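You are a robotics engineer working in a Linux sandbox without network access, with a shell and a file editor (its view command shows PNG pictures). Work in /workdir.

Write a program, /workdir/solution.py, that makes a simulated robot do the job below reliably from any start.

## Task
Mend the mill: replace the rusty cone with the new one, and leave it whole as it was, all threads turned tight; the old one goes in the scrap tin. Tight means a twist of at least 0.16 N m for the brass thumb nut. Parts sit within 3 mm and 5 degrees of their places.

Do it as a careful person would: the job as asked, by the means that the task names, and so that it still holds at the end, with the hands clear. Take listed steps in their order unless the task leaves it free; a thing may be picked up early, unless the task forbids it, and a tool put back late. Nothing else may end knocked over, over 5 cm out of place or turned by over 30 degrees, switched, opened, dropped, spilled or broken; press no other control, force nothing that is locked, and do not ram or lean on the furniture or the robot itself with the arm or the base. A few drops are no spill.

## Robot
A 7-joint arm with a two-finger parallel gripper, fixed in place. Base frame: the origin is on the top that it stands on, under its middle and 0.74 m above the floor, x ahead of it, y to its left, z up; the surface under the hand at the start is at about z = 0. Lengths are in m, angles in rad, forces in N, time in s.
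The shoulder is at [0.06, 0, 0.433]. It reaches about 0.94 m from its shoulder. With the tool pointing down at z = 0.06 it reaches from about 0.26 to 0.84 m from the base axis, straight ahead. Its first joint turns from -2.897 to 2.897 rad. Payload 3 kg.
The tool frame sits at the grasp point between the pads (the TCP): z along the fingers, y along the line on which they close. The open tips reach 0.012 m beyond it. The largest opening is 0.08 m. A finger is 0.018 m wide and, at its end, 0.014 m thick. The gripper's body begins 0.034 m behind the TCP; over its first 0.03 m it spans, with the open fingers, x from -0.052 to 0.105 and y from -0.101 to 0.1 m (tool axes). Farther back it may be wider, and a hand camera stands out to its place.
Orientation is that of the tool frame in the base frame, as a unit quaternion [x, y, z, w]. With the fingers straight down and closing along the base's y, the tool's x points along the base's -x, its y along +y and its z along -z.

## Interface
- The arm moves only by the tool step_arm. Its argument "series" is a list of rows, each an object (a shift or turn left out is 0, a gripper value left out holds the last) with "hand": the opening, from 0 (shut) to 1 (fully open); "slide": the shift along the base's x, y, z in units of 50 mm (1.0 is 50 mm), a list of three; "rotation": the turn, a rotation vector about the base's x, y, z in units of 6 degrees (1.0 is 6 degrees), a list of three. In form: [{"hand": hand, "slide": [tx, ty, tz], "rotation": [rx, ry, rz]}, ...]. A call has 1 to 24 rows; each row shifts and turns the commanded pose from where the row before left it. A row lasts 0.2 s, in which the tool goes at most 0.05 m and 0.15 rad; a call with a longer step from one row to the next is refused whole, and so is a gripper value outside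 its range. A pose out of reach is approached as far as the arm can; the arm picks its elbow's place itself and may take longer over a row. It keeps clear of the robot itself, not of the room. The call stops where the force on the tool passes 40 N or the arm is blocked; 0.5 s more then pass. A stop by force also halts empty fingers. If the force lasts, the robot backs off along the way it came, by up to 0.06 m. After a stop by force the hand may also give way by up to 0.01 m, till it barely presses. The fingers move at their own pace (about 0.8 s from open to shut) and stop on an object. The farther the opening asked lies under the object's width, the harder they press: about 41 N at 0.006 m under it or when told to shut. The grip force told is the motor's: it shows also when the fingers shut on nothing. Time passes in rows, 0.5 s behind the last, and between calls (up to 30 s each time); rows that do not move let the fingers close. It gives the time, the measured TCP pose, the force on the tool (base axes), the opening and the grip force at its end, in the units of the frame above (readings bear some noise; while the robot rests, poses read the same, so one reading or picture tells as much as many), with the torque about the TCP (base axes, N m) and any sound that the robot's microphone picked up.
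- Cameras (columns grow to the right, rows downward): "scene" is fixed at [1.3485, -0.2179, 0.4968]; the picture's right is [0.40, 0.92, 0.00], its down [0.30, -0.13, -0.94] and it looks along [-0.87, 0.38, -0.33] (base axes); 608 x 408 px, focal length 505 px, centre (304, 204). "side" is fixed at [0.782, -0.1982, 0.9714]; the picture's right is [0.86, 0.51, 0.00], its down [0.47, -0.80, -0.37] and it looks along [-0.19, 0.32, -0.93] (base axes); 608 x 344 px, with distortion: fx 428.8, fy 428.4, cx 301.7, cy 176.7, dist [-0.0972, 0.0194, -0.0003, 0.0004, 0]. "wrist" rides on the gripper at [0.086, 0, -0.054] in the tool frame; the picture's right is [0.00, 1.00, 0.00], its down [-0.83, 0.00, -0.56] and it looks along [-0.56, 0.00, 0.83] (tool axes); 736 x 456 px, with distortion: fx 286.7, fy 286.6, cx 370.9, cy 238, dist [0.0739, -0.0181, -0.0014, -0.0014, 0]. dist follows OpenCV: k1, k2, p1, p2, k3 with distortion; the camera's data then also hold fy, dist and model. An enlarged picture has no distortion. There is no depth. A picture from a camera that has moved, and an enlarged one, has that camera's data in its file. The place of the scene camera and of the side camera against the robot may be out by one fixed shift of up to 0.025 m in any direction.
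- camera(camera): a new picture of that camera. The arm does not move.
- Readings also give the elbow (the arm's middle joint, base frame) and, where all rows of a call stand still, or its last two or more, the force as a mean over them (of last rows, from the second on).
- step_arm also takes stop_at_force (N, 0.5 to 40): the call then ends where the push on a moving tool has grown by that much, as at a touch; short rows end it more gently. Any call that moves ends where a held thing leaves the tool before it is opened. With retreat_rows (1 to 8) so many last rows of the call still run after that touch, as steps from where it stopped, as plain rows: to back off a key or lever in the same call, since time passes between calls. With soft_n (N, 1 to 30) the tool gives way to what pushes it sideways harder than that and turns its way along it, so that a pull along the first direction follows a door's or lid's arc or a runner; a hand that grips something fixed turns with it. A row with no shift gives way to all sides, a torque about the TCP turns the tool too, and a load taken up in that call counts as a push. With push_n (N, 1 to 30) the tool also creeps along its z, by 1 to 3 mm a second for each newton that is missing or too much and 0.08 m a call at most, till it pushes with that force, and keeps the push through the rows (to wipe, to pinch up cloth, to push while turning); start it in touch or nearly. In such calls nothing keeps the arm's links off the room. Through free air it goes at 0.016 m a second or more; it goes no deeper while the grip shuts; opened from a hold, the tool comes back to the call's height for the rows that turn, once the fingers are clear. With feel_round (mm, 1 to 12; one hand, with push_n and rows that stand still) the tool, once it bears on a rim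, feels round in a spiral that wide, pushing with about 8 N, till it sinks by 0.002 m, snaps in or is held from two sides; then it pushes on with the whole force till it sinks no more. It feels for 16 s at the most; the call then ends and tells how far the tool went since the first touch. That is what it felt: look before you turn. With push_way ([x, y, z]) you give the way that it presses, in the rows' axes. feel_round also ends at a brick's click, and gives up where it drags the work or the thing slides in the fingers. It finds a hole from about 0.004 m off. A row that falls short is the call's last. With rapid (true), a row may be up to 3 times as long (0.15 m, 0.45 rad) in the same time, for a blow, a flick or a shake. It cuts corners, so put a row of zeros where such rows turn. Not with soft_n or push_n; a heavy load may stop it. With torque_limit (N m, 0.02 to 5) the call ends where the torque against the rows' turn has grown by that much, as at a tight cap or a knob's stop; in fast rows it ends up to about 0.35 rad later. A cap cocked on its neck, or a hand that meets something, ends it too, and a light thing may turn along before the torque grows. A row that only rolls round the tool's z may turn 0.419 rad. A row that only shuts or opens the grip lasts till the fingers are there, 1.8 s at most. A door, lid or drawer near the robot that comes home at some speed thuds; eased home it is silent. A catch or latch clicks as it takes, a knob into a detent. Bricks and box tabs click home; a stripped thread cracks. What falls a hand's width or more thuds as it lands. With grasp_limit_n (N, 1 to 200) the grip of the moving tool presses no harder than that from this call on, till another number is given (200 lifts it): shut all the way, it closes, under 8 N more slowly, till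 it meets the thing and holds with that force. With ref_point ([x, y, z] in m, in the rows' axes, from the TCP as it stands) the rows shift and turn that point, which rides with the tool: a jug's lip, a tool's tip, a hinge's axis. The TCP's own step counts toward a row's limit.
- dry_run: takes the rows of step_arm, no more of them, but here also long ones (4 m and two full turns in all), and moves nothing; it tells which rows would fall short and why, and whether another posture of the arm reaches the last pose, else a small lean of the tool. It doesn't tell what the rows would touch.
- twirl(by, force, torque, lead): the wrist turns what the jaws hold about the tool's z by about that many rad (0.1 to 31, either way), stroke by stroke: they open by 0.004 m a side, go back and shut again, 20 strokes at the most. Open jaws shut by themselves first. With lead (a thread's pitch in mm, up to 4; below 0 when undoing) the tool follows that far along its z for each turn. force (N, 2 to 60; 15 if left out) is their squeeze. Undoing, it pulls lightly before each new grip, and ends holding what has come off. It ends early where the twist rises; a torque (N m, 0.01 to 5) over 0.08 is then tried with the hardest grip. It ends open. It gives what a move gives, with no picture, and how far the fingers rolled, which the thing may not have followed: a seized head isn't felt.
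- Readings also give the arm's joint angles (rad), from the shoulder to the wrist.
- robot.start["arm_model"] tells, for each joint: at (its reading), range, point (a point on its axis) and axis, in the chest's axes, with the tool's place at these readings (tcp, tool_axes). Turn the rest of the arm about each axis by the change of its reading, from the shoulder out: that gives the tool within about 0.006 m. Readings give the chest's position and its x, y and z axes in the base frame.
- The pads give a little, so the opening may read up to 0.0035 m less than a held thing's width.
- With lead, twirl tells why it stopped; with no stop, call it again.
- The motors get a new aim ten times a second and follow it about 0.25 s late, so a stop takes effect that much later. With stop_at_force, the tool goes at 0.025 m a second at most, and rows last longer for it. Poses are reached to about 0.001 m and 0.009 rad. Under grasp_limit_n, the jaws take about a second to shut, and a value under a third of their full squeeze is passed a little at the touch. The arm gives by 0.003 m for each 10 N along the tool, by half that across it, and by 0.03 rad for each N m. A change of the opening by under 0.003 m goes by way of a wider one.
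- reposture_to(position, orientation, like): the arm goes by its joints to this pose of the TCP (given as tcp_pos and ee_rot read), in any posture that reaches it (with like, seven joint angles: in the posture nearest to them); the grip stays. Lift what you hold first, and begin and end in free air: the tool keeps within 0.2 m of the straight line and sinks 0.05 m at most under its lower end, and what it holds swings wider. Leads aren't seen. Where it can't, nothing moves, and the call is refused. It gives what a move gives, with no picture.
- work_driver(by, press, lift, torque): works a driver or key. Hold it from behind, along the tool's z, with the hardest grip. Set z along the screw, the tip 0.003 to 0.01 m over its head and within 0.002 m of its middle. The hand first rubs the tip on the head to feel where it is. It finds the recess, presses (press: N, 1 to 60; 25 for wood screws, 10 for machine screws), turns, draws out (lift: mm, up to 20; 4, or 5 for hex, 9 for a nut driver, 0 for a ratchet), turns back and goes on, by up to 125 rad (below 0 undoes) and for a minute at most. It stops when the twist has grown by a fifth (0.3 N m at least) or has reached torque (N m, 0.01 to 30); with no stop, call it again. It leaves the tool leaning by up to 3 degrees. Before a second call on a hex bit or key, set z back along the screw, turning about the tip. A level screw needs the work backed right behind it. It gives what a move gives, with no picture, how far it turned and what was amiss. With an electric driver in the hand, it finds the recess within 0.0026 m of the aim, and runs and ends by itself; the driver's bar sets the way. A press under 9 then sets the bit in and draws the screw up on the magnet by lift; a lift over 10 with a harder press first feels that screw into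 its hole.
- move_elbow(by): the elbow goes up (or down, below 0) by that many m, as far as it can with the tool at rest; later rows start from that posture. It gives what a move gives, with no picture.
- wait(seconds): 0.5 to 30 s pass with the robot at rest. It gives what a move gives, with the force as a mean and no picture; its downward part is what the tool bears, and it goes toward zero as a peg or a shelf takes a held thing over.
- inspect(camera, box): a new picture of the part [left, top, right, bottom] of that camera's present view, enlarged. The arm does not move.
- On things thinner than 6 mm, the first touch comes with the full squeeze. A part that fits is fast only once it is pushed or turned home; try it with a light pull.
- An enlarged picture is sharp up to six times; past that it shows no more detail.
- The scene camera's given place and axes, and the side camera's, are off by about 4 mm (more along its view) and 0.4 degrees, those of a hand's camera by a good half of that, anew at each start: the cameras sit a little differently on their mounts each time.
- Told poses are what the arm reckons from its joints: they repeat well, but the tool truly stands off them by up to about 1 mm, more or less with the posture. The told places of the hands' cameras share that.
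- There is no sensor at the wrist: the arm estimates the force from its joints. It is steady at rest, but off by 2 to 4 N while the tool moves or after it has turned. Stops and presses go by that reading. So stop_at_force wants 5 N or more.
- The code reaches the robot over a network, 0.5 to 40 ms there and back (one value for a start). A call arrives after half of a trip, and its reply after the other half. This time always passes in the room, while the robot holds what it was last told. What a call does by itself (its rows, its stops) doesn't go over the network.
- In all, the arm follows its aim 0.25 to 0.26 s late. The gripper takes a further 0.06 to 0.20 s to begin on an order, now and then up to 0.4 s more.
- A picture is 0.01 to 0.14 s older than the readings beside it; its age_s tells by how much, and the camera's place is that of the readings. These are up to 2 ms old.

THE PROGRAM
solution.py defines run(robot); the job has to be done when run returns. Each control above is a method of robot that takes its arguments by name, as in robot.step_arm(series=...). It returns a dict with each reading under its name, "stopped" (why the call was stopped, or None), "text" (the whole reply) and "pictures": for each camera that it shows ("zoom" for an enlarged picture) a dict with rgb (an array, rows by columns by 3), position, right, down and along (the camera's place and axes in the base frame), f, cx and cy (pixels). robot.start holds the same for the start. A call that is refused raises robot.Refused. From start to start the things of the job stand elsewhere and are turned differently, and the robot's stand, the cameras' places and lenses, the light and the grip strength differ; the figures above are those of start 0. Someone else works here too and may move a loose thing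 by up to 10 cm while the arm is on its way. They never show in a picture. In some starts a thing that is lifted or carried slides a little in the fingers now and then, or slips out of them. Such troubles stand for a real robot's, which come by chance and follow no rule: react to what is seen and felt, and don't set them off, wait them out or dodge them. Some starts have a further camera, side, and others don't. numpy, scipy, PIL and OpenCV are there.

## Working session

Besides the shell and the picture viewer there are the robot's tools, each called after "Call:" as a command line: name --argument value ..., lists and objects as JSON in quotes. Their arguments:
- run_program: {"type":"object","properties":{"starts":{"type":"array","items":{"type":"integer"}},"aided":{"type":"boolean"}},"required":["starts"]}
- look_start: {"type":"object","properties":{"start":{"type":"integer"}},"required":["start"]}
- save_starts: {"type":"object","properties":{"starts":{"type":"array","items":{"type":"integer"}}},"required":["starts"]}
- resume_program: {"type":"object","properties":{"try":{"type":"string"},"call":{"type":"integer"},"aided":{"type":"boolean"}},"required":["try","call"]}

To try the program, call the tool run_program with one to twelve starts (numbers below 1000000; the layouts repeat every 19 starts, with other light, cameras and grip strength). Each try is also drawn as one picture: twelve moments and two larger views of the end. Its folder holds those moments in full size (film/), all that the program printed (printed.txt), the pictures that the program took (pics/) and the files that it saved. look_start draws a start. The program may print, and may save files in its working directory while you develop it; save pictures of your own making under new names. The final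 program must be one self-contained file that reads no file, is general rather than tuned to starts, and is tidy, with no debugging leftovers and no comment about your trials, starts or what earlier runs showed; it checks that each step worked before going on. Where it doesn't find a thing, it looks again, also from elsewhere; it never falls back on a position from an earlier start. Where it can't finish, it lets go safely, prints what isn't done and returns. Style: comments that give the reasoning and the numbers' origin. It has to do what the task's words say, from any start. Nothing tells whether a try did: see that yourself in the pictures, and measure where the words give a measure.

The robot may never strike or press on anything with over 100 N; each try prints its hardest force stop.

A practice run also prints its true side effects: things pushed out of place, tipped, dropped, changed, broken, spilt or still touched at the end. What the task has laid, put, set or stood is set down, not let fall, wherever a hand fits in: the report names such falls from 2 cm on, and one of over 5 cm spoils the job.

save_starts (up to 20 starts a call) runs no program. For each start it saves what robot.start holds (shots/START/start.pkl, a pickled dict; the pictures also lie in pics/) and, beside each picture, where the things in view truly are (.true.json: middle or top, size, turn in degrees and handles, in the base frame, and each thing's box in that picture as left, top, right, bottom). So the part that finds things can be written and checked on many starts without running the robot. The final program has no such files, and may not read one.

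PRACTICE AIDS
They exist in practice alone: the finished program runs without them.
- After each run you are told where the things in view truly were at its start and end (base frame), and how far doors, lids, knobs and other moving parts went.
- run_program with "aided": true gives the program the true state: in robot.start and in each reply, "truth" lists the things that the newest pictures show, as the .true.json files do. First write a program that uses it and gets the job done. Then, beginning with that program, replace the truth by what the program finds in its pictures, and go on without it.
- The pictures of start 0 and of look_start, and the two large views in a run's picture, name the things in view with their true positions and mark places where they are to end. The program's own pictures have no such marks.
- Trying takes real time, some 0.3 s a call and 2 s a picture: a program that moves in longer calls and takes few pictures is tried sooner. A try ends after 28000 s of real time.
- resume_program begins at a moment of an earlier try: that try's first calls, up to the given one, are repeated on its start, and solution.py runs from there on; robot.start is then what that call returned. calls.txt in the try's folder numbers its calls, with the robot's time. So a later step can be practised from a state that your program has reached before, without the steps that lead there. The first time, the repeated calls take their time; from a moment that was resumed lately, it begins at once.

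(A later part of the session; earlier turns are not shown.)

```bash
cd /workdir && cat src/a_head.py src/b_arm.py src/c_picture.py
```

```text
from contextlib import suppress
from itertools import product
from typing import NamedTuple

import cv2
import numpy as np
from scipy import ndimage
from scipy.optimize import least_squares
from scipy.spatial.transform import Rotation

UP = np.array([0.0, 0.0, 1.0])
deg = np.radians


class Trouble(Exception):
    """A step could not be done; the text says which."""


class Blocked(Trouble):
    """A move did not arrive."""


class Dropped(Trouble):
    """The held part has left the fingers."""


def say(*words):
    print(*words, flush=True)


def wrap(angle, period=2 * np.pi):
    return (angle + period / 2) % period - period / 2


def heading(angle):
    return np.array([np.cos(angle), np.sin(angle), 0.0])


def yaw_of(axes):
    return np.arctan2(axes[1, 0], axes[0, 0])


def at(xy, z):
    return np.array([xy[0], xy[1], z], float)


def turn(vector):
    return cv2.Rodrigues(np.asarray(vector, float))[0]


def turn_of(matrix):
    return Rotation.from_matrix(matrix).as_rotvec()


def hand_axes(yaw, lean=0.0):
    """Tool axes: fingers down, the camera looking along `yaw`; a lean above 0 raises the camera's side."""
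    return turn([0, 0, yaw]) @ turn([0, lean, 0]) @ np.diag([-1.0, 1.0, -1.0])


# ---------------------------------------------------------------------------------------------
# The arm
# ---------------------------------------------------------------------------------------------

class Kinematics:
    """The arm's own model, used to judge reach and to keep the elbow up."""

    def __init__(self, start):
        model = start["arm_model"]
        origin, axes = np.array(start["chest position"]), np.array(start["chest axes"]).T
        self.zero = np.array(model["at"])
        self.low, self.high = np.array(model["range"]).T
        self.points = origin + np.array(model["point"]) @ axes.T
        self.axes = np.array(model["axis"]) @ axes.T
        self.axes /= np.linalg.norm(self.axes, axis=1)[:, None]
        self.tcp = origin + axes @ model["tcp"]
        self.tool = axes @ np.array(model["tool_axes"]).T
        self.shoulder = self.points[0]

    def bearing(self, p):
        return np.arctan2(p[1] - self.shoulder[1], p[0] - self.shoulder[0])

    def forward(self, q):
        """TCP, tool axes, and each joint's point and axis at the joint angles q."""
        R, t, points, axes = np.eye(3), np.zeros(3), [], []
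        for point, axis, angle in zip(self.points, self.axes, q - self.zero):
            points.append(R @ point + t)
            axes.append(R @ axis)
            step = turn(axis * angle)
            t = t + R @ (point - step @ point)
            R = R @ step
        return R @ self.tcp + t, R @ self.tool, np.array(points), np.array(axes)

    def posture(self, p, yaw, lean=0.0):
        """Elbow-up joint angles for a pose, or None. `yaw` counts whole turns: the last joint follows it."""
        goal, bearing = hand_axes(yaw, lean), self.bearing(p)
        roll = bearing - yaw
        q = np.array([bearing, 0.3, 0.0, 2.1, -lean * np.sin(roll), 0.7 + 0.7 * lean * np.cos(roll), roll])
        stiff = np.array([1.0, 1.0, 0.15, 1.0, 0.7, 1.0, 1.0])      # the third joint swings the elbow out
        for _ in range(40):
            tcp, axes, points, joints = self.forward(q)
            error = np.r_[p - tcp, 0.3 * cv2.Rodrigues(goal @ axes.T)[0].ravel()]
            if np.abs(error).max() < 3e-4:
                return q if self.margin(q) > 0.1 else None
            J = np.vstack([np.cross(joints, tcp - points).T, 0.3 * joints.T]) * stiff
            step = stiff * (J.T @ np.linalg.solve(J @ J.T + 2e-4 * np.eye(6), error))
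            q = q + step * min(1.0, 0.4 / np.abs(step).max())
        return None

    def forearm(self, q):
        """Middles and radii of balls along the forearm, and round its housing, which stands out along the sixth axis."""
        _, _, points, axes = self.forward(q)
        housing = points[4] + 0.07 * axes[5] - np.outer([0, 0.1], axes[4])
        return np.vstack([np.linspace(points[4], points[3], 5), housing]), np.array([0.07] * 5 + [0.066, 0.05])

    def margin(self, q):
        """Least distance of a joint from its stop; an almost straight elbow (0.5 rad) counts as one."""
        return min((q - self.low).min(), (self.high - q).min(), q[3] - 0.5)


class Arm:
    """Moves to absolute poses. The robot takes shifts of its commanded pose, so that is tracked here."""

    def __init__(self, robot):
        self.robot, self.kin = robot, Kinematics(robot.start)
        self.holding, self.least_gap = None, 0.0
        self.read(robot.start)
        self.sync()

    def read(self, reply):
        self.reply = reply
        self.p = np.array(reply["tcp_pos"])
        self.R = Rotation.from_quat(reply["ee_rot"]).as_matrix()
        self.q = np.array(reply["joint angles"])
        self.gap = reply["finger_gap"]
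        self.force = np.array(reply.get("mean force", reply["ft_force"]))
        return reply

    def sync(self):
        """Take the measured pose for the commanded one, as the robot does after a stop."""
        self.aim, self.aim_R = self.p.copy(), self.R
        guess = self.q[0] + self.q[2] * np.cos(self.q[1]) - self.q[6]
        self.yaw = guess + wrap(np.arctan2(-self.R[0, 1], self.R[1, 1]) - guess)
        self.lean = np.arctan2(self.R[2, 0], -self.R[2, 2])

    def send(self, poses, **options):
        """Run through the poses (place, axes), a row each. True if the last one was reached."""
        rows = []
        for p, R in poses:
            rows.append({"slide": ((p - self.aim) / 0.05).tolist(),
                         "rotation": (turn_of(R @ self.aim_R.T) / deg(6)).tolist()})
            self.aim, self.aim_R = p, R
        stopped = False
        for first in range(0, len(rows), 24):
            reply = self.read(self.robot.step_arm(series=rows[first:first + 24], **options))
            stopped = bool(reply["stopped"]) or "out of reach" in reply["text"]
            if stopped:
                break
        off = np.linalg.norm(self.p - self.aim) > 0.004 or np.linalg.norm(turn_of(self.R @ self.aim_R.T)) > 0.04
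        if stopped or off:
            self.sync()
        self.check_hold()
        return not (stopped or off)

    def take(self, part):
        """The fingers hold the part. It may slide to a thinner place: the hopper's rim then reads 1 mm, a cone's square 13 mm."""
        self.holding, self.least_gap = part, 0.01 if self.gap > 0.01 else 0.0005       # the bare spindle reads 7 mm

    def check_hold(self):
        if self.holding and (self.gap < self.least_gap or "left the tool" in (self.reply["stopped"] or "")):
            name, self.holding = self.holding, None
            raise Dropped(name)

    def line(self, p, yaw=None, lean=None, speed=0.15, eased=True, **options):
        """One straight move; eased moves start and end gently. True if it arrived."""
        p = np.array(p, float)
        start, end = np.r_[self.aim, self.yaw, self.lean], np.r_[p, self.yaw, self.lean]
        end[3:] = [old if new is None else new for old, new in zip(end[3:], (yaw, lean))]
        way, askew = end - start, turn_of(self.aim_R @ hand_axes(*start[3:]).T)     # a stop can leave the hand askew
        # A row lasts 0.2 s and may turn 0.15 rad; an eased move peaks at pi / 2 of its mean pace.
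        angle = np.linalg.norm(way[3:]) + np.linalg.norm(askew)
        rows = max(np.linalg.norm(way[:3]) / min(0.2 * speed, 0.03), angle / 0.085, 1)
        share = np.linspace(0, 1, int(np.ceil(rows)) + 1)[1:]
        if eased:
            share = (1 - np.cos(np.pi * share)) / 2
        steps = start + share[:, None] * way
        self.yaw, self.lean = end[3:]
        return self.send([(step[:3], turn((1 - s) * askew) @ hand_axes(*step[3:])) for s, step in zip(share, steps)], **options)

    def move(self, p, yaw=None, lean=None, speed=0.15):
        """A straight move through free air, which has to arrive."""
        yaw, lean = self.yaw if yaw is None else yaw, self.lean if lean is None else lean
        for _ in range(3):
            if self.line(p, yaw, lean, speed):
                return
            if any(words in (self.reply["stopped"] or "") for words in ("force", "on something")):
                raise Blocked("the arm met something on its way")
            if self.p[2] > 0.24:
                self.raise_elbow(0.0)
        raise Blocked("the arm cannot reach %s" % np.round(p, 3))

    def raise_elbow(self, slack=0.5):
        """The elbow wanders as the hand turns and travels; bring it back up, the hand staying in place."""
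        q = self.kin.posture(self.aim, self.yaw, self.lean)
        if q is None or np.abs(q - self.q).max() <= slack:
            return
        yaw, lean, aim = self.yaw, self.lean, self.aim
        try:
            self.read(self.robot.reposture_to(position=aim.tolist(), like=q.tolist(),
                                              orientation=Rotation.from_matrix(hand_axes(yaw, lean)).as_quat().tolist()))
        except self.robot.Refused:
            return
        self.sync()
        self.check_hold()
        self.line(aim, yaw, lean)

    def settle(self, p, tolerance=0.0005):
        """Friction leaves the TCP up to 1 mm off its aim; nudge it till it is near enough."""
        p = np.array(p, float)
        for _ in range(4):
            error = p - self.p
            if np.linalg.norm(error[:2]) < tolerance and abs(error[2]) < 0.0008:
                break
            self.aim = p - 0.6 * error
            self.send([(p, self.aim_R)])

    def touch(self, z, force=5.0, speed=0.005):
        """Down to z or to a touch; True at a touch. At 5 mm/s the 0.25 s lag of a stop costs about 1 mm.

        The force is only estimated and can stop the hand in free air, so a touch counts once it repeats at the same height.
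        """
        last = np.inf
        for _ in range(5):
            if self.line(at(self.aim, z), speed=speed, eased=False, stop_at_force=force):
                return False
            if self.p[2] > last - 0.0006:
                break
            last, speed = self.p[2], min(speed, 0.008)
        return True

    def feel_round(self, push):
        """Press straight down with `push` N and let the robot feel for the hole within 4 mm."""
        self.read(self.robot.step_arm(series=[{}] * 3, push_n=push, push_way=[0, 0, -1], feel_round=4))
        self.sync()
        self.check_hold()

    def roll(self, angle, rise=0.0, pace=0.4, **options):
        """Turn the upright hand about its own axis, in rows of `pace` rad."""
        share = np.linspace(0, 1, int(np.ceil(abs(angle) / pace)) + 1)[1:]
        poses = [(self.aim + UP * rise * s, turn(UP * angle * s) @ self.aim_R) for s in share]
        self.yaw += angle
        return self.send(poses, **options)

    def fingers(self, gap, squeeze=200):
        self.holding = None
        self.read(self.robot.step_arm(series=[{"hand": float(np.clip(gap / 0.08, 0, 1))}], grasp_limit_n=squeeze))
        return self.gap


# ---------------------------------------------------------------------------------------------
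# Pictures
# ---------------------------------------------------------------------------------------------

class Picture:
    """A picture with its camera's data."""

    def __init__(self, data):
        self.rgb = np.asarray(data["rgb"])[:, :, :3].astype(np.float32)
        self.position = np.array(data["position"], float)
        self.axes = np.array([data["right"], data["down"], data["along"]], float).T
        self.focal = np.array([data["f"], data.get("fy", data["f"])], float)
        self.centre = np.array([data["cx"], data["cy"]], float)
        self.dist = np.array(data.get("dist", np.zeros(5)), float)
        self.size = np.array(self.rgb.shape[1::-1])
        self.told, self.blurs = (self.position, self.axes), {0: self.rgb}

    def correct(self, error):
        """Put the camera off its told pose by a shift and a turn in its own axes."""
        position, axes = self.told
        self.position, self.axes = position + axes @ error[:3], axes @ turn(error[3:])
        return self

    def blurred(self, width):
        if width not in self.blurs:
            self.blurs[width] = cv2.GaussianBlur(self.rgb, (0, 0), width)
        return self.blurs[width]

    def pixel(self, points):
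        """Where points of the room show; far outside the picture for those the lens can't see."""
        local = (np.asarray(points, float) - self.position) @ self.axes
        depth = np.maximum(local[..., 2], 1e-6)
        x, y = np.clip(local[..., 0] / depth, -9, 9), np.clip(local[..., 1] / depth, -9, 9)
        k1, k2, p1, p2, k3 = self.dist
        r2 = x * x + y * y
        k = 1 + r2 * (k1 + r2 * (k2 + r2 * k3))
        bent = np.stack([x * k + 2 * p1 * x * y + p2 * (r2 + 2 * x * x),
                         y * k + 2 * p2 * x * y + p1 * (r2 + 2 * y * y)], -1)
        return np.where((r2 < 2.5)[..., None], bent * self.focal + self.centre, -1e4)

    def sample(self, points, blur=0):
        """Colours at points of the room (rows x columns x 3); NaN where the picture doesn't show them."""
        pixel = self.pixel(points).astype(np.float32)
        return cv2.remap(self.blurred(blur), pixel[..., 0], pixel[..., 1], cv2.INTER_LINEAR, borderValue=(np.nan,) * 3)

    def blank(self, points):
        """Forget the part of the picture that the convex body spanned by `points` hides."""
        pixel = self.pixel(points)
        pixel = pixel[pixel[:, 0] > -1e4]
        if len(pixel) > 2:
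            cv2.fillConvexPoly(self.rgb, cv2.convexHull(np.round(pixel).astype(np.int32)), (np.nan,) * 3)
        self.blurs = {0: self.rgb}


def ring(centre, radius, count=24):
    angle = np.arange(count) * 2 * np.pi / count
    return np.asarray(centre) + radius * np.stack([np.cos(angle), np.sin(angle), 0 * angle], -1)


def grid(centre, reach, step, z=0.0):
    """Level square of points round `centre`; the first index runs along x."""
    line = np.arange(-round(reach / step), round(reach / step) + 1) * step
    return np.stack(np.broadcast_arrays(centre[0] + line[:, None], centre[1] + line, z), -1)
```

```bash
cd /workdir && cat src/e_parts.py src/g_table.py
```

```text
# ---------------------------------------------------------------------------------------------
# The mill's parts. Sizes and heights (m) were measured on the mill; they are the make's, not a place's.
# ---------------------------------------------------------------------------------------------

TIPS = 0.0125           # how far the finger tips reach past the TCP
CORNER = 0.0155         # and how far below it the corner of a leaning finger may be
SPINDLE_TOP = 0.185
NUT_REST = 0.182        # the foot of the loose nut, where it rests on the thread's start
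TIN_FLOOR, BOX_TOP = 0.004, 0.078
PITCH = 0.00125         # the spindle's thread is an M8


def wall(radius, low, high, cue, count=48):
    """A cylinder's outline: the near half of its lower edge and the far half of its upper edge."""
    return Edges.circle(low, radius, cue, 1, count) + Edges.circle(high, radius, cue, -1, count)


def frame(half_x, half_y, z, cue, side=0, share=0.7, count=6):
    """A rectangle's sides, without the corners."""
    corners = np.array([[1, -1, 1], [1, 1, 1], [-1, 1, 1], [-1, -1, 1]]) * [half_x, half_y, z]
    sides = [Edges.line(a + (b - a) * (1 - share) / 2, b - (b - a) * (1 - share) / 2, cue, side, count)
             for a, b in zip(corners, np.roll(corners, -1, 0))]
    return sum(sides[1:], sides[0])


def bar(start, end, half, low, high, cue):
    """The outline of a flat bar along x."""
    sides = [Edges.line((a, y, z), (b, y, z), cue, side, 12)
             for a, b, y in ((start, end, -half), (end, start, half)) for z, side in ((low, 1), (high, -1))]
    return sum(sides[1:], sides[0])


NUT_TOP = Edges.circle(0.0153, 0.01455, BRASS, -1) + Edges.circle(0.016, 0.00415, DARK, 0, 24)
NUT_EDGES = NUT_TOP + Edges.circle(0.006, 0.01455, BRASS, 1)
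CRANK_ARM = bar(0.021, 0.05, 0.0065, 0.0005, 0.0045, DARK)
CRANK_HUB = wall(0.015, 0.001, 0.0148, DARK)
LID_EDGES = wall(0.046, 0.007, 0.008, BLUE, 72)
HOPPER_EDGES = (wall(0.044, 0.032, 0.047, BRASS, 72) + Edges.circle(0.047, 0.0423, ANY, 1, 72)
                + Edges.circle(0.034, 0.0423, ANY, -1, 72) + Edges.circle(0.007, 0.015, ANY, -1, 24))
CONE_BORE = Edges.circle(0.09, 0.0042, DARK, 0, 32)
TIN_OUTLINE = frame(0.063, 0.053, 0.004, BLUE, 1) + frame(0.064, 0.054, 0.029, BLUE, -1)
TIN_EDGES = frame(0.064, 0.054, 0.029, STEEL, count=8)
BODY_EDGES = frame(0.075, 0.075, 0.012, ANY, count=10) + frame(0.059, 0.059, BOX_TOP, ANY, count=10)


def drum(cue, *profile, x=0.0):
    """A convex body of revolution through the points (height, radius)."""
    return cue, np.vstack([ring((x, 0, height), radius) for height, radius in profile])


def tipped(*angles):
    return [(0, angle, 0) for angle in angles]


# A fallen part stands, leans on something, or lies on its side or its back: these are its likely tilts in degrees.
NUT_SHAPE = Shape(tipped(0, 25, 90, 180), 35,
                  [drum(BRASS, (0, 0.0072), (0.006, 0.0072)), drum(BRASS, (0.006, 0.0146), (0.016, 0.0146))],
                  top=[(DARK, 0.016, 0.0042)], underside=[(DARK, 0, 0.0042), (ANY, 0, 0.0072)])
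CRANK_SHAPE = Shape(tipped(0, -20, 20, 165) + [(angle, 0, 0) for angle in (-90, 90)], 35,
                    [drum(DARK, (0, 0.015), (0.016, 0.015)),
                     (DARK, np.array(list(product((0, 0.08), (-0.0065, 0.0065), (0, 0.005))))),
                     drum(ANY, (0.008, 0.012), (0.03, 0.012), (0.038, 0.006), x=0.072)])
LID_SHAPE = Shape(tipped(0, 15, 33, 165, 180), 82,
                  [drum(BLUE, (0, 0.0385), (0.006, 0.0385)), drum(BLUE, (0.006, 0.0457), (0.0085, 0.0457)),
                   drum(BLUE, (0.0085, 0.015), (0.023, 0.015))],
                  top=[(DARK, 0.023, 0.0105), (ANY, 0.023, 0.015)],
                  underside=[(DARK, 0.006, 0.0105), (ANY, 0, 0.0355), (ANY, 0, 0.0385)])
HOPPER_SHAPE = Shape(tipped(0, 11, 28, 47, 66, 180), 25,
                     [drum(BRASS, (0, 0.03), (0.01, 0.03)), drum(BRASS, (0.012, 0.02), (0.032, 0.044), (0.047, 0.044))],
                     top=[(ANY, 0.047, 0.0423)])
CONE_SHAPE = Shape(tipped(0, 20, 75, 97), 20,
                   [drum(ANY, (0, 0.0177), (0.003, 0.0177), (0.027, 0.0092)), drum(ANY, (0.027, 0.0092), (0.074, 0.0092)),
                    drum(ANY, (0.074, 0.0075), (0.09, 0.0075))],
                   top=[(DARK, 0.09, 0.0042)], underside=[(DARK, 0, 0.0042)])


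class Solid(NamedTuple):
    """An upright box with the given half sizes, widened all round by `radius`; without them it is a cylinder."""
    x: float
    y: float
    radius: float
    top: float
    half: tuple = (0.0, 0.0)
    yaw: float = 0.0

    def beside(self, points):
        """The level distance of the points from it; below 0 inside."""
        off = np.abs((points[..., :2] - self[:2]) @ turn(UP * self.yaw)[:2, :2]) - self.half
        return np.linalg.norm(np.maximum(off, 0), axis=-1) + np.minimum(off.max(-1), 0) - self.radius

    def hull(self, bottom):
        """Points round it, 3 mm off, from that height up."""
        corners = product((-self.half[0], self.half[0]), (-self.half[1], self.half[1]), (bottom, self.top))
        return np.vstack([ring(at(self, 0) + turn(UP * self.yaw) @ corner, self.radius + 0.003, 12) for corner in set(corners)])


TIN_WALLS = ([Solid(x, 0, 0.003, 0.03, (0, 0.053)) for x in (-0.063, 0.063)]
             + [Solid(0, y, 0.003, 0.03, (0.063, 0)) for y in (-0.053, 0.053)])


class Grip(NamedTuple):
    """A way to hold a part."""
    point: np.ndarray       # the TCP, from the foot of the standing part, in axes that turn with the hand
    width: float            # the opening that is read on it
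    opening: float          # of the fingers as they come down round it
    lean: float = 0.0       # of the hand against the part's axis
    slack: float = np.pi    # how far that lean may differ


class Part:
    """A thing of the job, and where it is now.

    solids: those that contain it, in its own frame; the one that is gripped comes first.
    turns: how many of its yaws look alike (0: round).  seat: the height of its foot in the mill.
    """

    def __init__(self, name, solids, edges, shape=None, grip=None, turns=0, seat=0.0):
        self.name, self.solids, self.edges, self.shape = name, [Solid(*solid) for solid in solids], edges, shape
        self.grip, self.turns, self.seat, self.height = grip, turns, seat, self.solids[0].top
        self.depth = grip and self.height - grip.point[2] + TIPS    # it can slide this far in the fingers, then it is lost
        self.foot, self.yaw, self.twist = None, 0.0, 0.0

    def spare_grip(self, tilt, twist):
        """The grip for standing it up from that tilt, where it is turned by `twist` against the hand."""
        if self.shape is CONE_SHAPE:        # nearer its weight
            return self.grip._replace(point=UP * 0.062)
        if self.shape is CRANK_SHAPE and abs(np.sin(twist)) > 0.6:      # its arm is in a finger's way at the hub
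            return Grip(0.072 * heading(twist) + UP * 0.024, 0.0235, 0.04)
        if self.shape is LID_SHAPE and abs(tilt) > np.pi / 2:       # the ring on its underside just fits the open hand
            return Grip(UP * -0.0085, 0.076, 0.08, np.pi, deg(62))
        return self.grip

    def placed(self, solids=None):
        """Its solids in the room."""
        return [Solid(*(self.foot + turn(UP * self.yaw) @ at(solid, 0))[:2], solid.radius, self.foot[2] + solid.top, solid.half, self.yaw)
                for solid in solids or self.solids]

    def hulls(self):
        return [solid.hull(self.foot[2]) for solid in self.placed()]


class Hold:
    """How a part sits in the hand: with the hand at `lean` it stands, turned by `twist` against the hand."""

    def __init__(self, part, lean, grip=None, twist=0.0):
        self.part, self.lean, self.twist = part, lean, twist
        self.grip, self.width, self.opening = (grip or part.grip)[:3]
        self.hangs = self.grip[2] + part.depth      # below the TCP, at the most
        self.rights = True                          # it stands once it is let go

    def tcp(self, foot, yaw):
        return foot + turn(UP * yaw) @ self.grip

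    def foot(self, tcp, yaw):
        return tcp - turn(UP * yaw) @ self.grip


def make_parts():
    # Each grip keeps the finger tips 1.5 mm or more off what lies below.
    # The hopper is wider than the hand opens. Its rim is pinched, with a lean that keeps the palm off the spindle.
    # A cone is held by its round shaft, as deep as the palm allows over the spindle.
    cone = [(0, 0, 0.01, 0.09), (0, 0, 0.018, 0.027)], CONE_BORE, CONE_SHAPE, Grip(UP * 0.075, 0.018, 0.034)
    crank = [(0, 0, 0.015, 0.016), (0.026, 0, 0.011, 0.005), (0.046, 0, 0.011, 0.005), (0.072, 0, 0.013, 0.04)]
    body = [(0, 0, 0.002, 0.012, (0.075, 0.075)), (0, 0, 0.002, BOX_TOP + 0.002, (0.059, 0.059)), (0, 0, 0.005, SPINDLE_TOP)]
    return (Part("nut", [(0, 0, 0.015, 0.016)], NUT_EDGES, NUT_SHAPE, Grip(UP * 0.014, 0.029, 0.045), seat=0.174),
            Part("crank", crank, CRANK_HUB + CRANK_ARM, CRANK_SHAPE, Grip(UP * 0.014, 0.029, 0.045), turns=1, seat=0.157),
            Part("lid", [(0, 0, 0.015, 0.023), (0, 0, 0.046, 0.009)], LID_EDGES, LID_SHAPE,
                 Grip(UP * 0.023, 0.029, 0.048, slack=deg(16)), seat=0.134),
            Part("hopper", [(0, 0, 0.044, 0.047)], HOPPER_EDGES, HOPPER_SHAPE,
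                 Grip(np.array([0.0018, -0.0425, 0.0475]), 0.004, 0.016, deg(45), deg(21)), seat=0.093),
            Part("rusty cone", *cone, seat=0.083),
            Part("new cone", *cone, seat=0.083),
            Part("tin", [(0, 0, 0.004, 0.03, (0.063, 0.053))], TIN_EDGES, turns=2),
            Part("mill", body, BODY_EDGES, turns=4))


# ---------------------------------------------------------------------------------------------
# The table: where it is bare, and where the hand has room
# ---------------------------------------------------------------------------------------------

TALL = 0.28         # what isn't table or a known part counts as being as tall as the leaflet

# The hand as balls (x, y, z, radius) in the tool frame: palm, box, camera with its bracket, wrist.
HAND = np.array([(0, y, z, 0.022) for y in np.linspace(-0.08, 0.08, 7) for z in (-0.055, -0.09)]
                + [(-0.04, 0, -0.066, 0.022), (0.094, 0, -0.071, 0.022), (0.06, 0, -0.1, 0.02),
                   (0, 0, -0.15, 0.06), (0, 0, -0.22, 0.07)])


def hand_balls(tcps, yaw, lean, opening):
    """Middles and radii of the balls that make up the hand and its fingers, for each place of the TCP."""
    fingers = [(0, side * (opening / 2 + y), z, 0.011) for side in (-1, 1) for y, z in ((0.005, 0.002), (0.016, -0.022))]
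    balls = np.vstack([HAND, fingers])
    return np.asarray(tcps)[..., None, :] + balls[:, :3] @ hand_axes(yaw, lean).T, balls[:, 3]


def headroom(height, lean):
    """How far the hand's body keeps off the table, beyond 4 mm, with the TCP at that height."""
    return np.min(height + HAND[:, :3] @ hand_axes(0, lean)[2] - HAND[:, 3]) - 0.004


def tint(rgb):
    """Red against blue and against green. The terms in green undo the camera's paling of bright things."""
    log, green = np.log(rgb + 8), rgb[..., 1] - 200
    return np.stack([log[..., 0] - log[..., 2] + 0.0027 * green, log[..., 0] - log[..., 1] + 0.001 * green], -1)


class Table:
    STEP, REACH = 0.005, 0.55

    def __init__(self, mill, pictures):
        """Map the bare wood round the mill from pictures in which the mill itself is blanked."""
        self.mill, self.cells = mill, grid(mill, self.REACH, self.STEP)
        self.distance = np.linalg.norm(self.cells - mill, axis=-1)
        wood, red, seen = 0, 0, 0
        for picture in pictures:
            rgb = picture.sample(self.cells, 1.0)
            shown = np.isfinite(rgb[..., 0])
            # Most of what lies round the mill is table. Paper and tin are colder than it, the floor is redder.
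            off = tint(rgb) - np.median(tint(rgb[shown & (self.distance < 0.22)]), axis=0)
            # In a patch of sun red is clipped, and only green against blue tells.
            sunlit = (rgb[..., 0] > 250) & (np.abs(off[..., 0] - off[..., 1]) < 0.03)
            wood = wood + (np.all((off > [-0.07, -0.04]) & (off < [0.11, 0.055]), -1) | sunlit)
            red, seen = red + np.all(off > [-0.07, 0.055], -1), seen + shown
        most = np.maximum(0.6 * seen, 1)
        # Close the specks of grain and glare, then drop the scraps that the leaflet's print leaves.
        self.bare = self.closed((wood >= most) | (self.distance < 0.112), 0.005) & (self.distance < self.REACH - 0.01)
        labels = ndimage.label(self.shrunk(self.bare, 0.02))[0]
        self.bare &= self.grown(labels == labels[len(labels) // 2, len(labels) // 2], 0.025)
        self.floor = self.grown(self.shrunk(self.closed(red >= most, 0.025) & (self.distance < 0.5), 0.08), 0.08)
        self.top = self.grown(self.closed(self.bare, 0.11), 0.015)      # with the things on it: the tin is 0.17 m across
        self.update([])

    def grown(self, mask, by):
        return ndimage.distance_transform_edt(~mask) * self.STEP <= by + 1e-9

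    def shrunk(self, mask, by):
        return ~self.grown(~mask, by)

    def closed(self, mask, by):
        return self.shrunk(self.grown(mask, by), by)

    def signed(self, mask):
        return (ndimage.distance_transform_edt(mask) - ndimage.distance_transform_edt(~mask)) * self.STEP

    def update(self, parts):
        """These parts are known by name from now on, so they are taken out of the map."""
        for solid in [solid for part in parts for solid in part.placed()]:
            self.bare |= (solid.beside(self.cells) < 0.022) & self.top
        self.room = self.signed(self.bare)
        self.air = self.signed(self.closed(self.bare | self.floor, 0.025))      # knots and shadows are flat

    def block(self, place):
        """Something unknown is in the way here."""
        self.bare &= np.linalg.norm(self.cells - at(place, 0), axis=-1) > 0.04
        self.update([])

    def lookup(self, field, points):
        index = np.round((np.asarray(points)[..., :2] - self.cells[0, 0, :2]) / self.STEP).astype(int)
        index = np.clip(index, 0, len(field) - 1)
        return field[index[..., 0], index[..., 1]]

    def clearance(self, centres, radius, solids, slope=0.0):
        """Least distance of a set of balls from the solids and from all that isn't table, which leans back by `slope`."""
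        beside = self.lookup(self.air, centres) + slope * centres[..., 2]
        gaps = np.hypot(np.maximum(beside, 0), np.maximum(centres[..., 2] - TALL, 0))
        gaps = np.where(gaps > 0, gaps, beside)
        for solid in solids:
            beside, above = solid.beside(centres), centres[..., 2] - solid.top
            outside = np.hypot(np.maximum(beside, 0), np.maximum(above, 0))
            gaps = np.minimum(gaps, outside + np.minimum(np.maximum(beside, above), 0))
        return (gaps - radius).min(-1)

    def standing_room(self, part, feet, yaw, solids):
        """Least distance of the part, standing at each of these places, from the wood's end and the solids."""
        gaps = []
        for own in part.solids:
            centres = feet + own.x * heading(yaw)
            gaps += [gap - own.radius for gap in [self.lookup(self.room, centres)] + [solid.beside(centres) for solid in solids]]
        return np.min(gaps, 0)
```

```bash
cd /workdir && cat src/d_fit.py src/f_eyes.py
```

```text
# ---------------------------------------------------------------------------------------------
# Fitting a part's edges to a picture
# ---------------------------------------------------------------------------------------------

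# What tells an edge's inside from its outside, as weights of red, green and blue. ANY takes each change.
BLUE, BRASS, STEEL, DARK, ANY = (-0.7, 0, 0.7), (0.7, 0, -0.7), (-0.9, 0, 0.4), (-0.58,) * 3, (0, 0, 0)


class Edges:
    """Points along edges of a part, in its own frame (origin under its middle, z along its axis)."""

    def __init__(self, points, outward, cue, side):
        self.points, self.outward, self.cue, self.side = points, outward, cue, side

    @classmethod
    def circle(cls, z, radius, cue, side=0, count=48):
        """`side` 1 is an edge that shows where the wall faces the camera, -1 where it faces away."""
        outward = ring(np.zeros(3), 1.0, count)
        return cls(outward * radius + UP * z, outward, np.tile(cue, (count, 1)), np.full(count, side))

    @classmethod
    def line(cls, start, end, cue, side=0, count=10):
        """The part's inside lies to the left of the way from start to end."""
        outward = np.cross(np.subtract(end, start), UP)
        outward = np.tile(outward / np.linalg.norm(outward), (count, 1))
        return cls(np.linspace(start, end, count), outward, np.tile(cue, (count, 1)), np.full(count, side))

    def fields(self):
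        return self.points, self.outward, self.cue, self.side

    def __add__(self, other):
        return Edges(*map(np.concatenate, zip(self.fields(), other.fields())))

    def __getitem__(self, chosen):
        return Edges(*(field[chosen] for field in self.fields()))

    def posed(self, shift, axes, eye):
        """The same edges, turned about the upright and shifted."""
        return Edges(shift + self.points @ axes.T, self.outward @ axes.T, self.cue, self.side)

    def seen(self, picture, foot, axes):
        """Those that show in the picture with the part at that pose, and their outward normals in it."""
        points, outward = foot + self.points @ axes.T, self.outward @ axes.T
        pixel = picture.pixel(points)
        along = picture.pixel(points + 1e-4 * np.cross(axes[:, 2], outward)) - pixel
        normal = along[:, ::-1] * [1, -1] / (np.linalg.norm(along, axis=1)[:, None] + 1e-9)
        normal *= np.sign(np.sum(normal * (picture.pixel(points + 1e-4 * outward) - pixel), 1))[:, None]
        shown = np.isfinite(picture.sample(points[None])[0, :, 0])
        shown &= self.side * np.sum(outward * (picture.position - points), 1) >= 0
        return self[shown], normal[shown]


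class Shape:
    """A part as convex bodies (cue, points), whose outline is known however it lies.

    tilts: the ways in which it comes to rest, in degrees.  rights: from up to this tilt it falls upright.
    top, underside: the circles (cue, height, radius) that mark these faces.
    """

    def __init__(self, tilts, rights, bodies, top=(), underside=()):
        self.tilts, self.rights, self.bodies, self.marks = tilts, deg(rights), bodies, {1: top, -1: underside}
        self.points = np.vstack([points for _, points in bodies])
        self.middle = self.points.mean(0)
        self.round = np.linalg.norm(self.middle[:2]) < 0.001

    def resting(self, axes):
        """The shift that lays it, so turned, on the ground with its middle over the origin."""
        return -at(axes @ self.middle, (self.points @ axes[2]).min())

    def posed(self, shift, axes, eye):
        """Its outline and its marks as seen from `eye`, a point every 4 mm."""
        view = np.linalg.svd((shift - eye)[None])[2]        # the line of sight and two directions across it

        def flat(points):
            local = (points - eye) @ view.T
            return (local[:, 1:] / np.abs(local[:, :1])).astype(np.float32)

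        bodies = [shift + points @ axes.T for _, points in self.bodies]
        outlines = [body[cv2.convexHull(flat(body), returnPoints=False)[:, 0]] for body in bodies]
        loops = [(cue, loop, [flat(other) for other in outlines if other is not loop])
                 for (cue, _), loop in zip(self.bodies, outlines)]
        facing = axes[:, 2] @ (eye - shift) / np.linalg.norm(eye - shift)
        if abs(facing) > 0.35:
            loops += [(cue, shift + ring(UP * z, radius) @ axes.T, []) for cue, z, radius in self.marks[np.sign(facing)]]
        found = []
        for cue, loop, others in loops:
            sides = np.roll(loop, -1, 0) - loop
            ends = np.cumsum(np.r_[0, np.linalg.norm(np.cross(sides, view[0]), axis=1)])
            lengths = np.linspace(0, ends[-1], max(int(ends[-1] / 0.004), 12), endpoint=False) + 1e-6
            side = np.searchsorted(ends, lengths) - 1
            points = loop[side] + sides[side] * ((lengths - ends[side]) / np.diff(ends)[side])[:, None]
            normals = np.cross(sides[side], points - eye)
            normals /= np.linalg.norm(normals, axis=1)[:, None]
            normals *= np.sign(np.sum(normals * (points - loop.mean(0)), 1))[:, None]
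            found += [(point, normal, cue) for point, normal, spot in zip(points, normals, flat(points + 0.001 * normals))
                      if all(cv2.pointPolygonTest(other, spot.tolist(), False) < 0 for other in others)]
        points, outward, cues = np.array(found).transpose(1, 0, 2)
        outward = outward * [1, 1, 0] / np.linalg.norm(outward[:, :2], axis=1)[:, None]
        return Edges(points, outward, cues, np.zeros(len(points)))


def contrast(rgb, pixel, normal, cue):
    """Change of colour across an edge at these pixels, in grey levels over 3 px."""
    def colour(where):
        where = where.astype(np.float32)
        return cv2.remap(rgb, where[..., 0], where[..., 1], cv2.INTER_LINEAR, borderValue=(np.nan,) * 3)
    step = np.nan_to_num(colour(pixel - 1.5 * normal) - colour(pixel + 1.5 * normal))
    return np.where(cue.any(-1), np.sum(step * cue, -1), np.linalg.norm(step, axis=-1))


def trace(picture, points, normal, cue, reach):
    """The pixel of the strongest edge within `reach` px across each point, and whether it is a real one."""
    offsets = np.arange(-reach, reach + 0.1, 0.5)
    pixel = picture.pixel(points)
    profile = contrast(picture.blurred(1.0), pixel + offsets[:, None, None] * normal, normal, cue)
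    best = np.clip(profile.argmax(0), 1, len(offsets) - 2)
    before, peak, after = (profile[best + shift, np.arange(len(points))] for shift in (-1, 0, 1))
    real = (peak > 7) & (peak >= before) & (peak >= after)      # grain stays under 7 grey levels
    between = 0.25 * (after - before) / np.maximum(2 * peak - before - after, 1e-6)
    return pixel + (offsets[best] + np.clip(between, -0.5, 0.5))[:, None] * normal, real


def fit(picture, edges, pose, spans):
    """Fit pose(x) = (foot, axes) to the picture: x is searched over +-spans, then refined.

    Gives x and the share of the edge points that lie on an edge of the picture.
    """
    x = np.zeros(len(spans))
    shown, normal = edges.seen(picture, *pose(x))
    if len(normal) < 12:
        return x, 0.0

    def pixel(x):
        foot, axes = pose(x)
        return picture.pixel(foot + shown.points @ axes.T)

    # Over a few millimetres each pixel moves in step with x, so one slope serves the whole search.
    # Its steps move the edges by 3 px, the width over which `contrast` responds.
    slope = np.array([(pixel(move) - pixel(-move)) / 2e-4 for move in 1e-4 * np.eye(len(x))])
    steps = 3 / (np.percentile(np.abs(np.sum(slope * normal, 2)), 90, axis=1) + 1e-9)
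    counts = np.minimum(np.round(spans / steps), 40).astype(int)
    trials = (np.indices(2 * counts + 1).reshape(len(x), -1).T - counts) * spans / np.maximum(counts, 1)
    start, scores = pixel(x), []
    for batch in np.array_split(trials, len(trials) // 4000 + 1):
        across = contrast(picture.blurred(1.6), start + np.tensordot(batch, slope, 1), normal, shown.cue)
        scores.append(np.clip(across, -10, 25).mean(1))
    x = trials[np.concatenate(scores).argmax()]

    for reach in (5, 3, 2.5):
        foot, axes = pose(x)
        shown, normal = edges.seen(picture, foot, axes)
        if len(normal) < 12:
            return x, 0.0
        found, real = trace(picture, foot + shown.points @ axes.T, normal, shown.cue, reach)

        def misses(x):
            return np.where(real, np.sum((pixel(x) - found) * normal, 1), 0)

        x = least_squares(lambda y: np.r_[misses(y), 0.1 * (y - x) / steps], x, loss="cauchy", x_scale=steps).x
    return x, np.mean(real & (np.abs(misses(x)) < 2))


def refine(pictures, shape, foot, axes):
    """Fit a shape's whole pose to several pictures. Gives the share of its outline found, its foot and its axes."""
    middle, spread = shape.middle, np.array([0.003] * 3 + [0.1] * 3)
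    for reach in (10, 8, 5, 3, 3):
        found, centre = [], foot + axes @ middle
        for picture in pictures:
            shown, normal = shape.posed(foot - centre, axes, picture.position - centre).seen(picture, centre, np.eye(3))
            if len(normal) > 8:
                found.append((picture, shown.points, normal, *trace(picture, centre + shown.points, normal, shown.cue, reach)))
        if len(found) < 2:
            return 0.0, foot, axes
        real = np.concatenate([view[-1] for view in found])

        def misses(x):
            return real * np.concatenate([np.sum((picture.pixel(centre + x[:3] + points @ turn(x[3:]).T) - pixel) * normal, 1)
                                          for picture, points, normal, pixel, _ in found])

        x = least_squares(lambda y: np.r_[misses(y), y / spread], np.zeros(6), loss="cauchy", f_scale=reach / 3, x_scale=spread).x
        axes = turn(x[3:]) @ axes
        foot = centre + x[:3] - axes @ middle
    return np.mean(real & (np.abs(misses(x)) < 2)), foot, axes


def sightings(pictures, model, poses, centre, reach, step, cap, least=0.4, count=2):
    """The best separate places (foot, axes) within `reach` of `centre` for a model in one of the poses (shift, axes).

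    The score is the mean contrast of its edges, in all pictures that show most of them, as a share of `cap`.
    """
    places, border = grid(centre, reach, step, centre[2]), int(0.11 / step)
    size = len(places)
    total, views = np.zeros((2, len(poses), size, size), np.float32)
    for picture in pictures:
        layers, toward = {}, (picture.position - places).astype(np.float32)
        for index, pose in enumerate(poses):
            edges, score, number = model.posed(*pose, picture.position - centre), 0, 0
            for point, outward, cue, side in zip(*edges.fields()):
                # Seen from straight above at an edge's own height, moving the part only shifts that edge.
                height = round(point[2] / step) * step
                if height not in layers:
                    layers[height] = picture.sample(grid(centre, (size // 2 + border) * step, step, centre[2] + height), 0.7)
                (i, j), (k, m) = np.round(point[:2] / step + [-outward[:2], outward[:2]]).astype(int) + border
                change = layers[height][i:i + size, j:j + size] - layers[height][k:k + size, m:m + size]
                change = change @ cue.astype(np.float32) if cue.any() else np.linalg.norm(change, axis=-1)
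                shown = np.isfinite(change)
                if side:
                    shown &= side * (toward @ outward.astype(np.float32)) > 0
                score, number = score + np.where(shown, np.clip(change / cap, -0.5, 1), 0), number + shown
            enough = number >= 0.6 * np.sum(1 - np.abs(edges.side) / 2)
            total[index] += np.where(enough, score / np.maximum(number, 1), 0)
            views[index] += enough
    scores = total / (views + 0.1)
    best, which = scores.max(0), scores.argmax(0)
    tops = sorted(map(tuple, np.argwhere((best == ndimage.maximum_filter(best, 9)) & (best > least))), key=lambda top: -best[top])
    return [(places[top] + poses[which[top]][0], poses[which[top]][1]) for top in tops[:count]]


def upright(turns):
    """Poses of a standing part, 10 degrees apart, of which `turns` look alike (0: all)."""
    return [(np.zeros(3), turn(UP * yaw)) for yaw in np.arange(36 // (turns or 36)) * deg(10)]


def locate(pictures, shape, centre, reach, sink):
    """The poses (share found, foot, axes) that a part which may lean or lie has near `centre`, the likeliest first."""
    found = []
    for tilt in shape.tilts:
        turned = [axes @ turn(deg(tilt)) for _, axes in upright(0 if shape.round and tilt[1] in (0, 180) else 1)]
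        for pose in sightings(pictures, shape, [(shape.resting(axes), axes) for axes in turned], centre, reach, 0.003, 30, 0.25):
            found.append(refine(pictures, shape, *pose))
    # Seen from above, a part looks much the same either way up; but the wrong way up it sinks into the ground.
    found = [pose for pose in found if pose[1][2] + (shape.points @ pose[2][2]).min() > centre[2] - sink]
    return sorted(found, key=lambda pose: -pose[0])


# ---------------------------------------------------------------------------------------------
# The wrist camera
# ---------------------------------------------------------------------------------------------

FOUND = 0.55        # share of a part's edges that must show for it to count as seen


def level(foot, yaw):
    """Pose of a level part, shifted by x[0], x[1] and turned by x[2] if that is given."""
    return lambda x: (foot + [x[0], x[1], 0], turn(UP * (yaw + sum(x[2:]))))


class Eyes:
    """Pictures of the wrist camera, corrected for the way it truly sits on its mount."""

    def __init__(self, robot, arm):
        self.robot, self.arm = robot, arm
        self.error = np.zeros(6)        # shift and turn of the camera, in its own axes
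        self.lens = Picture(robot.camera(camera="wrist")["pictures"]["wrist"])
        self.offset = self.lens.axes.T @ (self.lens.position - arm.p)
        self.mount = arm.R.T @ self.lens.axes

    def develop(self, data):
        """The picture with its camera's place corrected, and without the fingers."""
        arm, picture = self.arm, Picture(data)
        # The camera's told place and the TCP's disagree by up to 1 mm. What counts is where things are to the TCP.
        picture.told = arm.p + picture.axes @ self.offset, picture.axes
        picture.correct(self.error)
        for side in (-1, 1):
            # Pad and finger tip, then the finger's upper part, which stands 0.012 m farther out.
            for layers in (((0.012, 0.0, 0.014), (-0.009, 0.0, 0.015)), ((-0.009, 0.002, 0.016), (-0.04, 0.006, 0.03))):
                corners = [(x, side * (arm.gap / 2 + y), z) for z, *span in layers for y in span for x in (-0.01, 0.01)]
                picture.blank(arm.p + np.array(corners) @ arm.R.T)
        return picture

    def look(self):
        return self.develop(self.robot.camera(camera="wrist")["pictures"]["wrist"])

    def zoom(self, points, margin, finest=4500):
        """An enlarged picture of the points and `margin` metres round them."""
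        lens = self.lens
        lens.axes = self.arm.R @ self.mount
        lens.position = self.arm.p + lens.axes @ self.offset
        pixel = np.clip(lens.pixel(points), 0, lens.size)
        scale = lens.focal[0] / np.linalg.norm(np.mean(points, 0) - lens.position)
        # Up to five times and `finest` px/m: more only stretches the edges that the fits look for.
        part = np.max((np.ptp(pixel, axis=0) + 2 * margin * scale) / lens.size)
        half = lens.size / 2 * np.clip(part, max(0.2, scale / finest), 1)
        middle = np.clip((pixel.min(0) + pixel.max(0)) / 2, half, lens.size - half)
        box = [int(round(side)) for side in np.r_[middle - half, middle + half]]
        return self.develop(self.robot.inspect(camera="wrist", box=box)["pictures"]["zoom"])

    def calibrate(self, views, nut, lid):
        """Find the camera's error and the mill's axis from views of the nut and the lid.

        As the hand turns about the mill, a camera error turns with it and the mill does not.
        """
        found = []
        for picture in views:
            shift, share = fit(picture, LID_EDGES, lambda x: (lid + x, np.eye(3)), [0.008, 0.008, 0.0])
            nudge, nut_share = fit(picture, NUT_TOP, level(nut + shift, 0), [0.003, 0.003])
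            for index, edges, foot, good in ((0, LID_EDGES, lid + shift, share > 0.45),
                                             (1, NUT_TOP, nut + shift + at(nudge, 0), nut_share > 0.45)):
                if good:
                    shown, normal = edges.seen(picture, foot, np.eye(3))
                    pixel, real = trace(picture, foot + shown.points, normal, shown.cue, 3)
                    found.append((picture, index, shown.points[real], normal[real], pixel[real]))
        if min(sum(index == kind for _, index, *_ in found) for kind in (0, 1)) < len(views) - 1:
            return None

        def misses(x):
            feet = lid + at(x[6:8], 0), nut + at(x[8:10], 0)
            return np.concatenate([np.sum((picture.correct(x[:6]).pixel(feet[index] + points) - pixel) * normal, 1)
                                   for picture, index, points, normal, pixel in found])

        # The mount is out by some 3 mm and 0.25 degrees; the mill's place is left free.
        spread, x, weights = np.array([0.003] * 3 + [deg(0.25)] * 3 + [0.05] * 4), np.zeros(10), 1.0
        for _ in range(4):
            x = least_squares(lambda y: np.r_[0.4 * weights * misses(y), y / spread], x, x_scale=1e-3).x
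            weights = 1 / np.sqrt(1 + misses(x) ** 2)
        if np.median(np.abs(misses(x))) > 1.0:
            return None
        self.error = x[:6]
        return nut[:2] + x[8:10]

    def check(self, part, span):
        """Enlarge a level part within `span` of where it is taken to be. If it is there, note its exact pose."""
        picture = self.zoom(part.foot + part.edges.points @ turn(UP * part.yaw).T, span + 0.008)
        x, share = fit(picture, part.edges, level(part.foot, part.yaw), [span, span] + [0.12] * bool(part.turns))
        self.share = share
        if share >= FOUND:
            part.foot, part.yaw = part.foot + at(x, 0), part.yaw + sum(x[2:])
        return share >= FOUND


def best_yaw(pictures, edges, foot, low=0.0, high=2 * np.pi):
    """The turn about its foot, from low to high, at which a part's edges fit the pictures best."""
    yaws, scores = np.arange(low, high, deg(1)), []
    for yaw in yaws:
        axes, score = turn(UP * yaw), 0.0
        for picture in pictures:
            shown, normal = edges.seen(picture, foot, axes)
            if len(normal):
                across = contrast(picture.blurred(1.6), picture.pixel(foot + shown.points @ axes.T)[None], normal, shown.cue)
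                score += np.sum(np.clip(across, -10, 40))
        scores.append(score)
    return yaws[ndimage.gaussian_filter1d(scores, 1.5, mode="wrap").argmax()]
```

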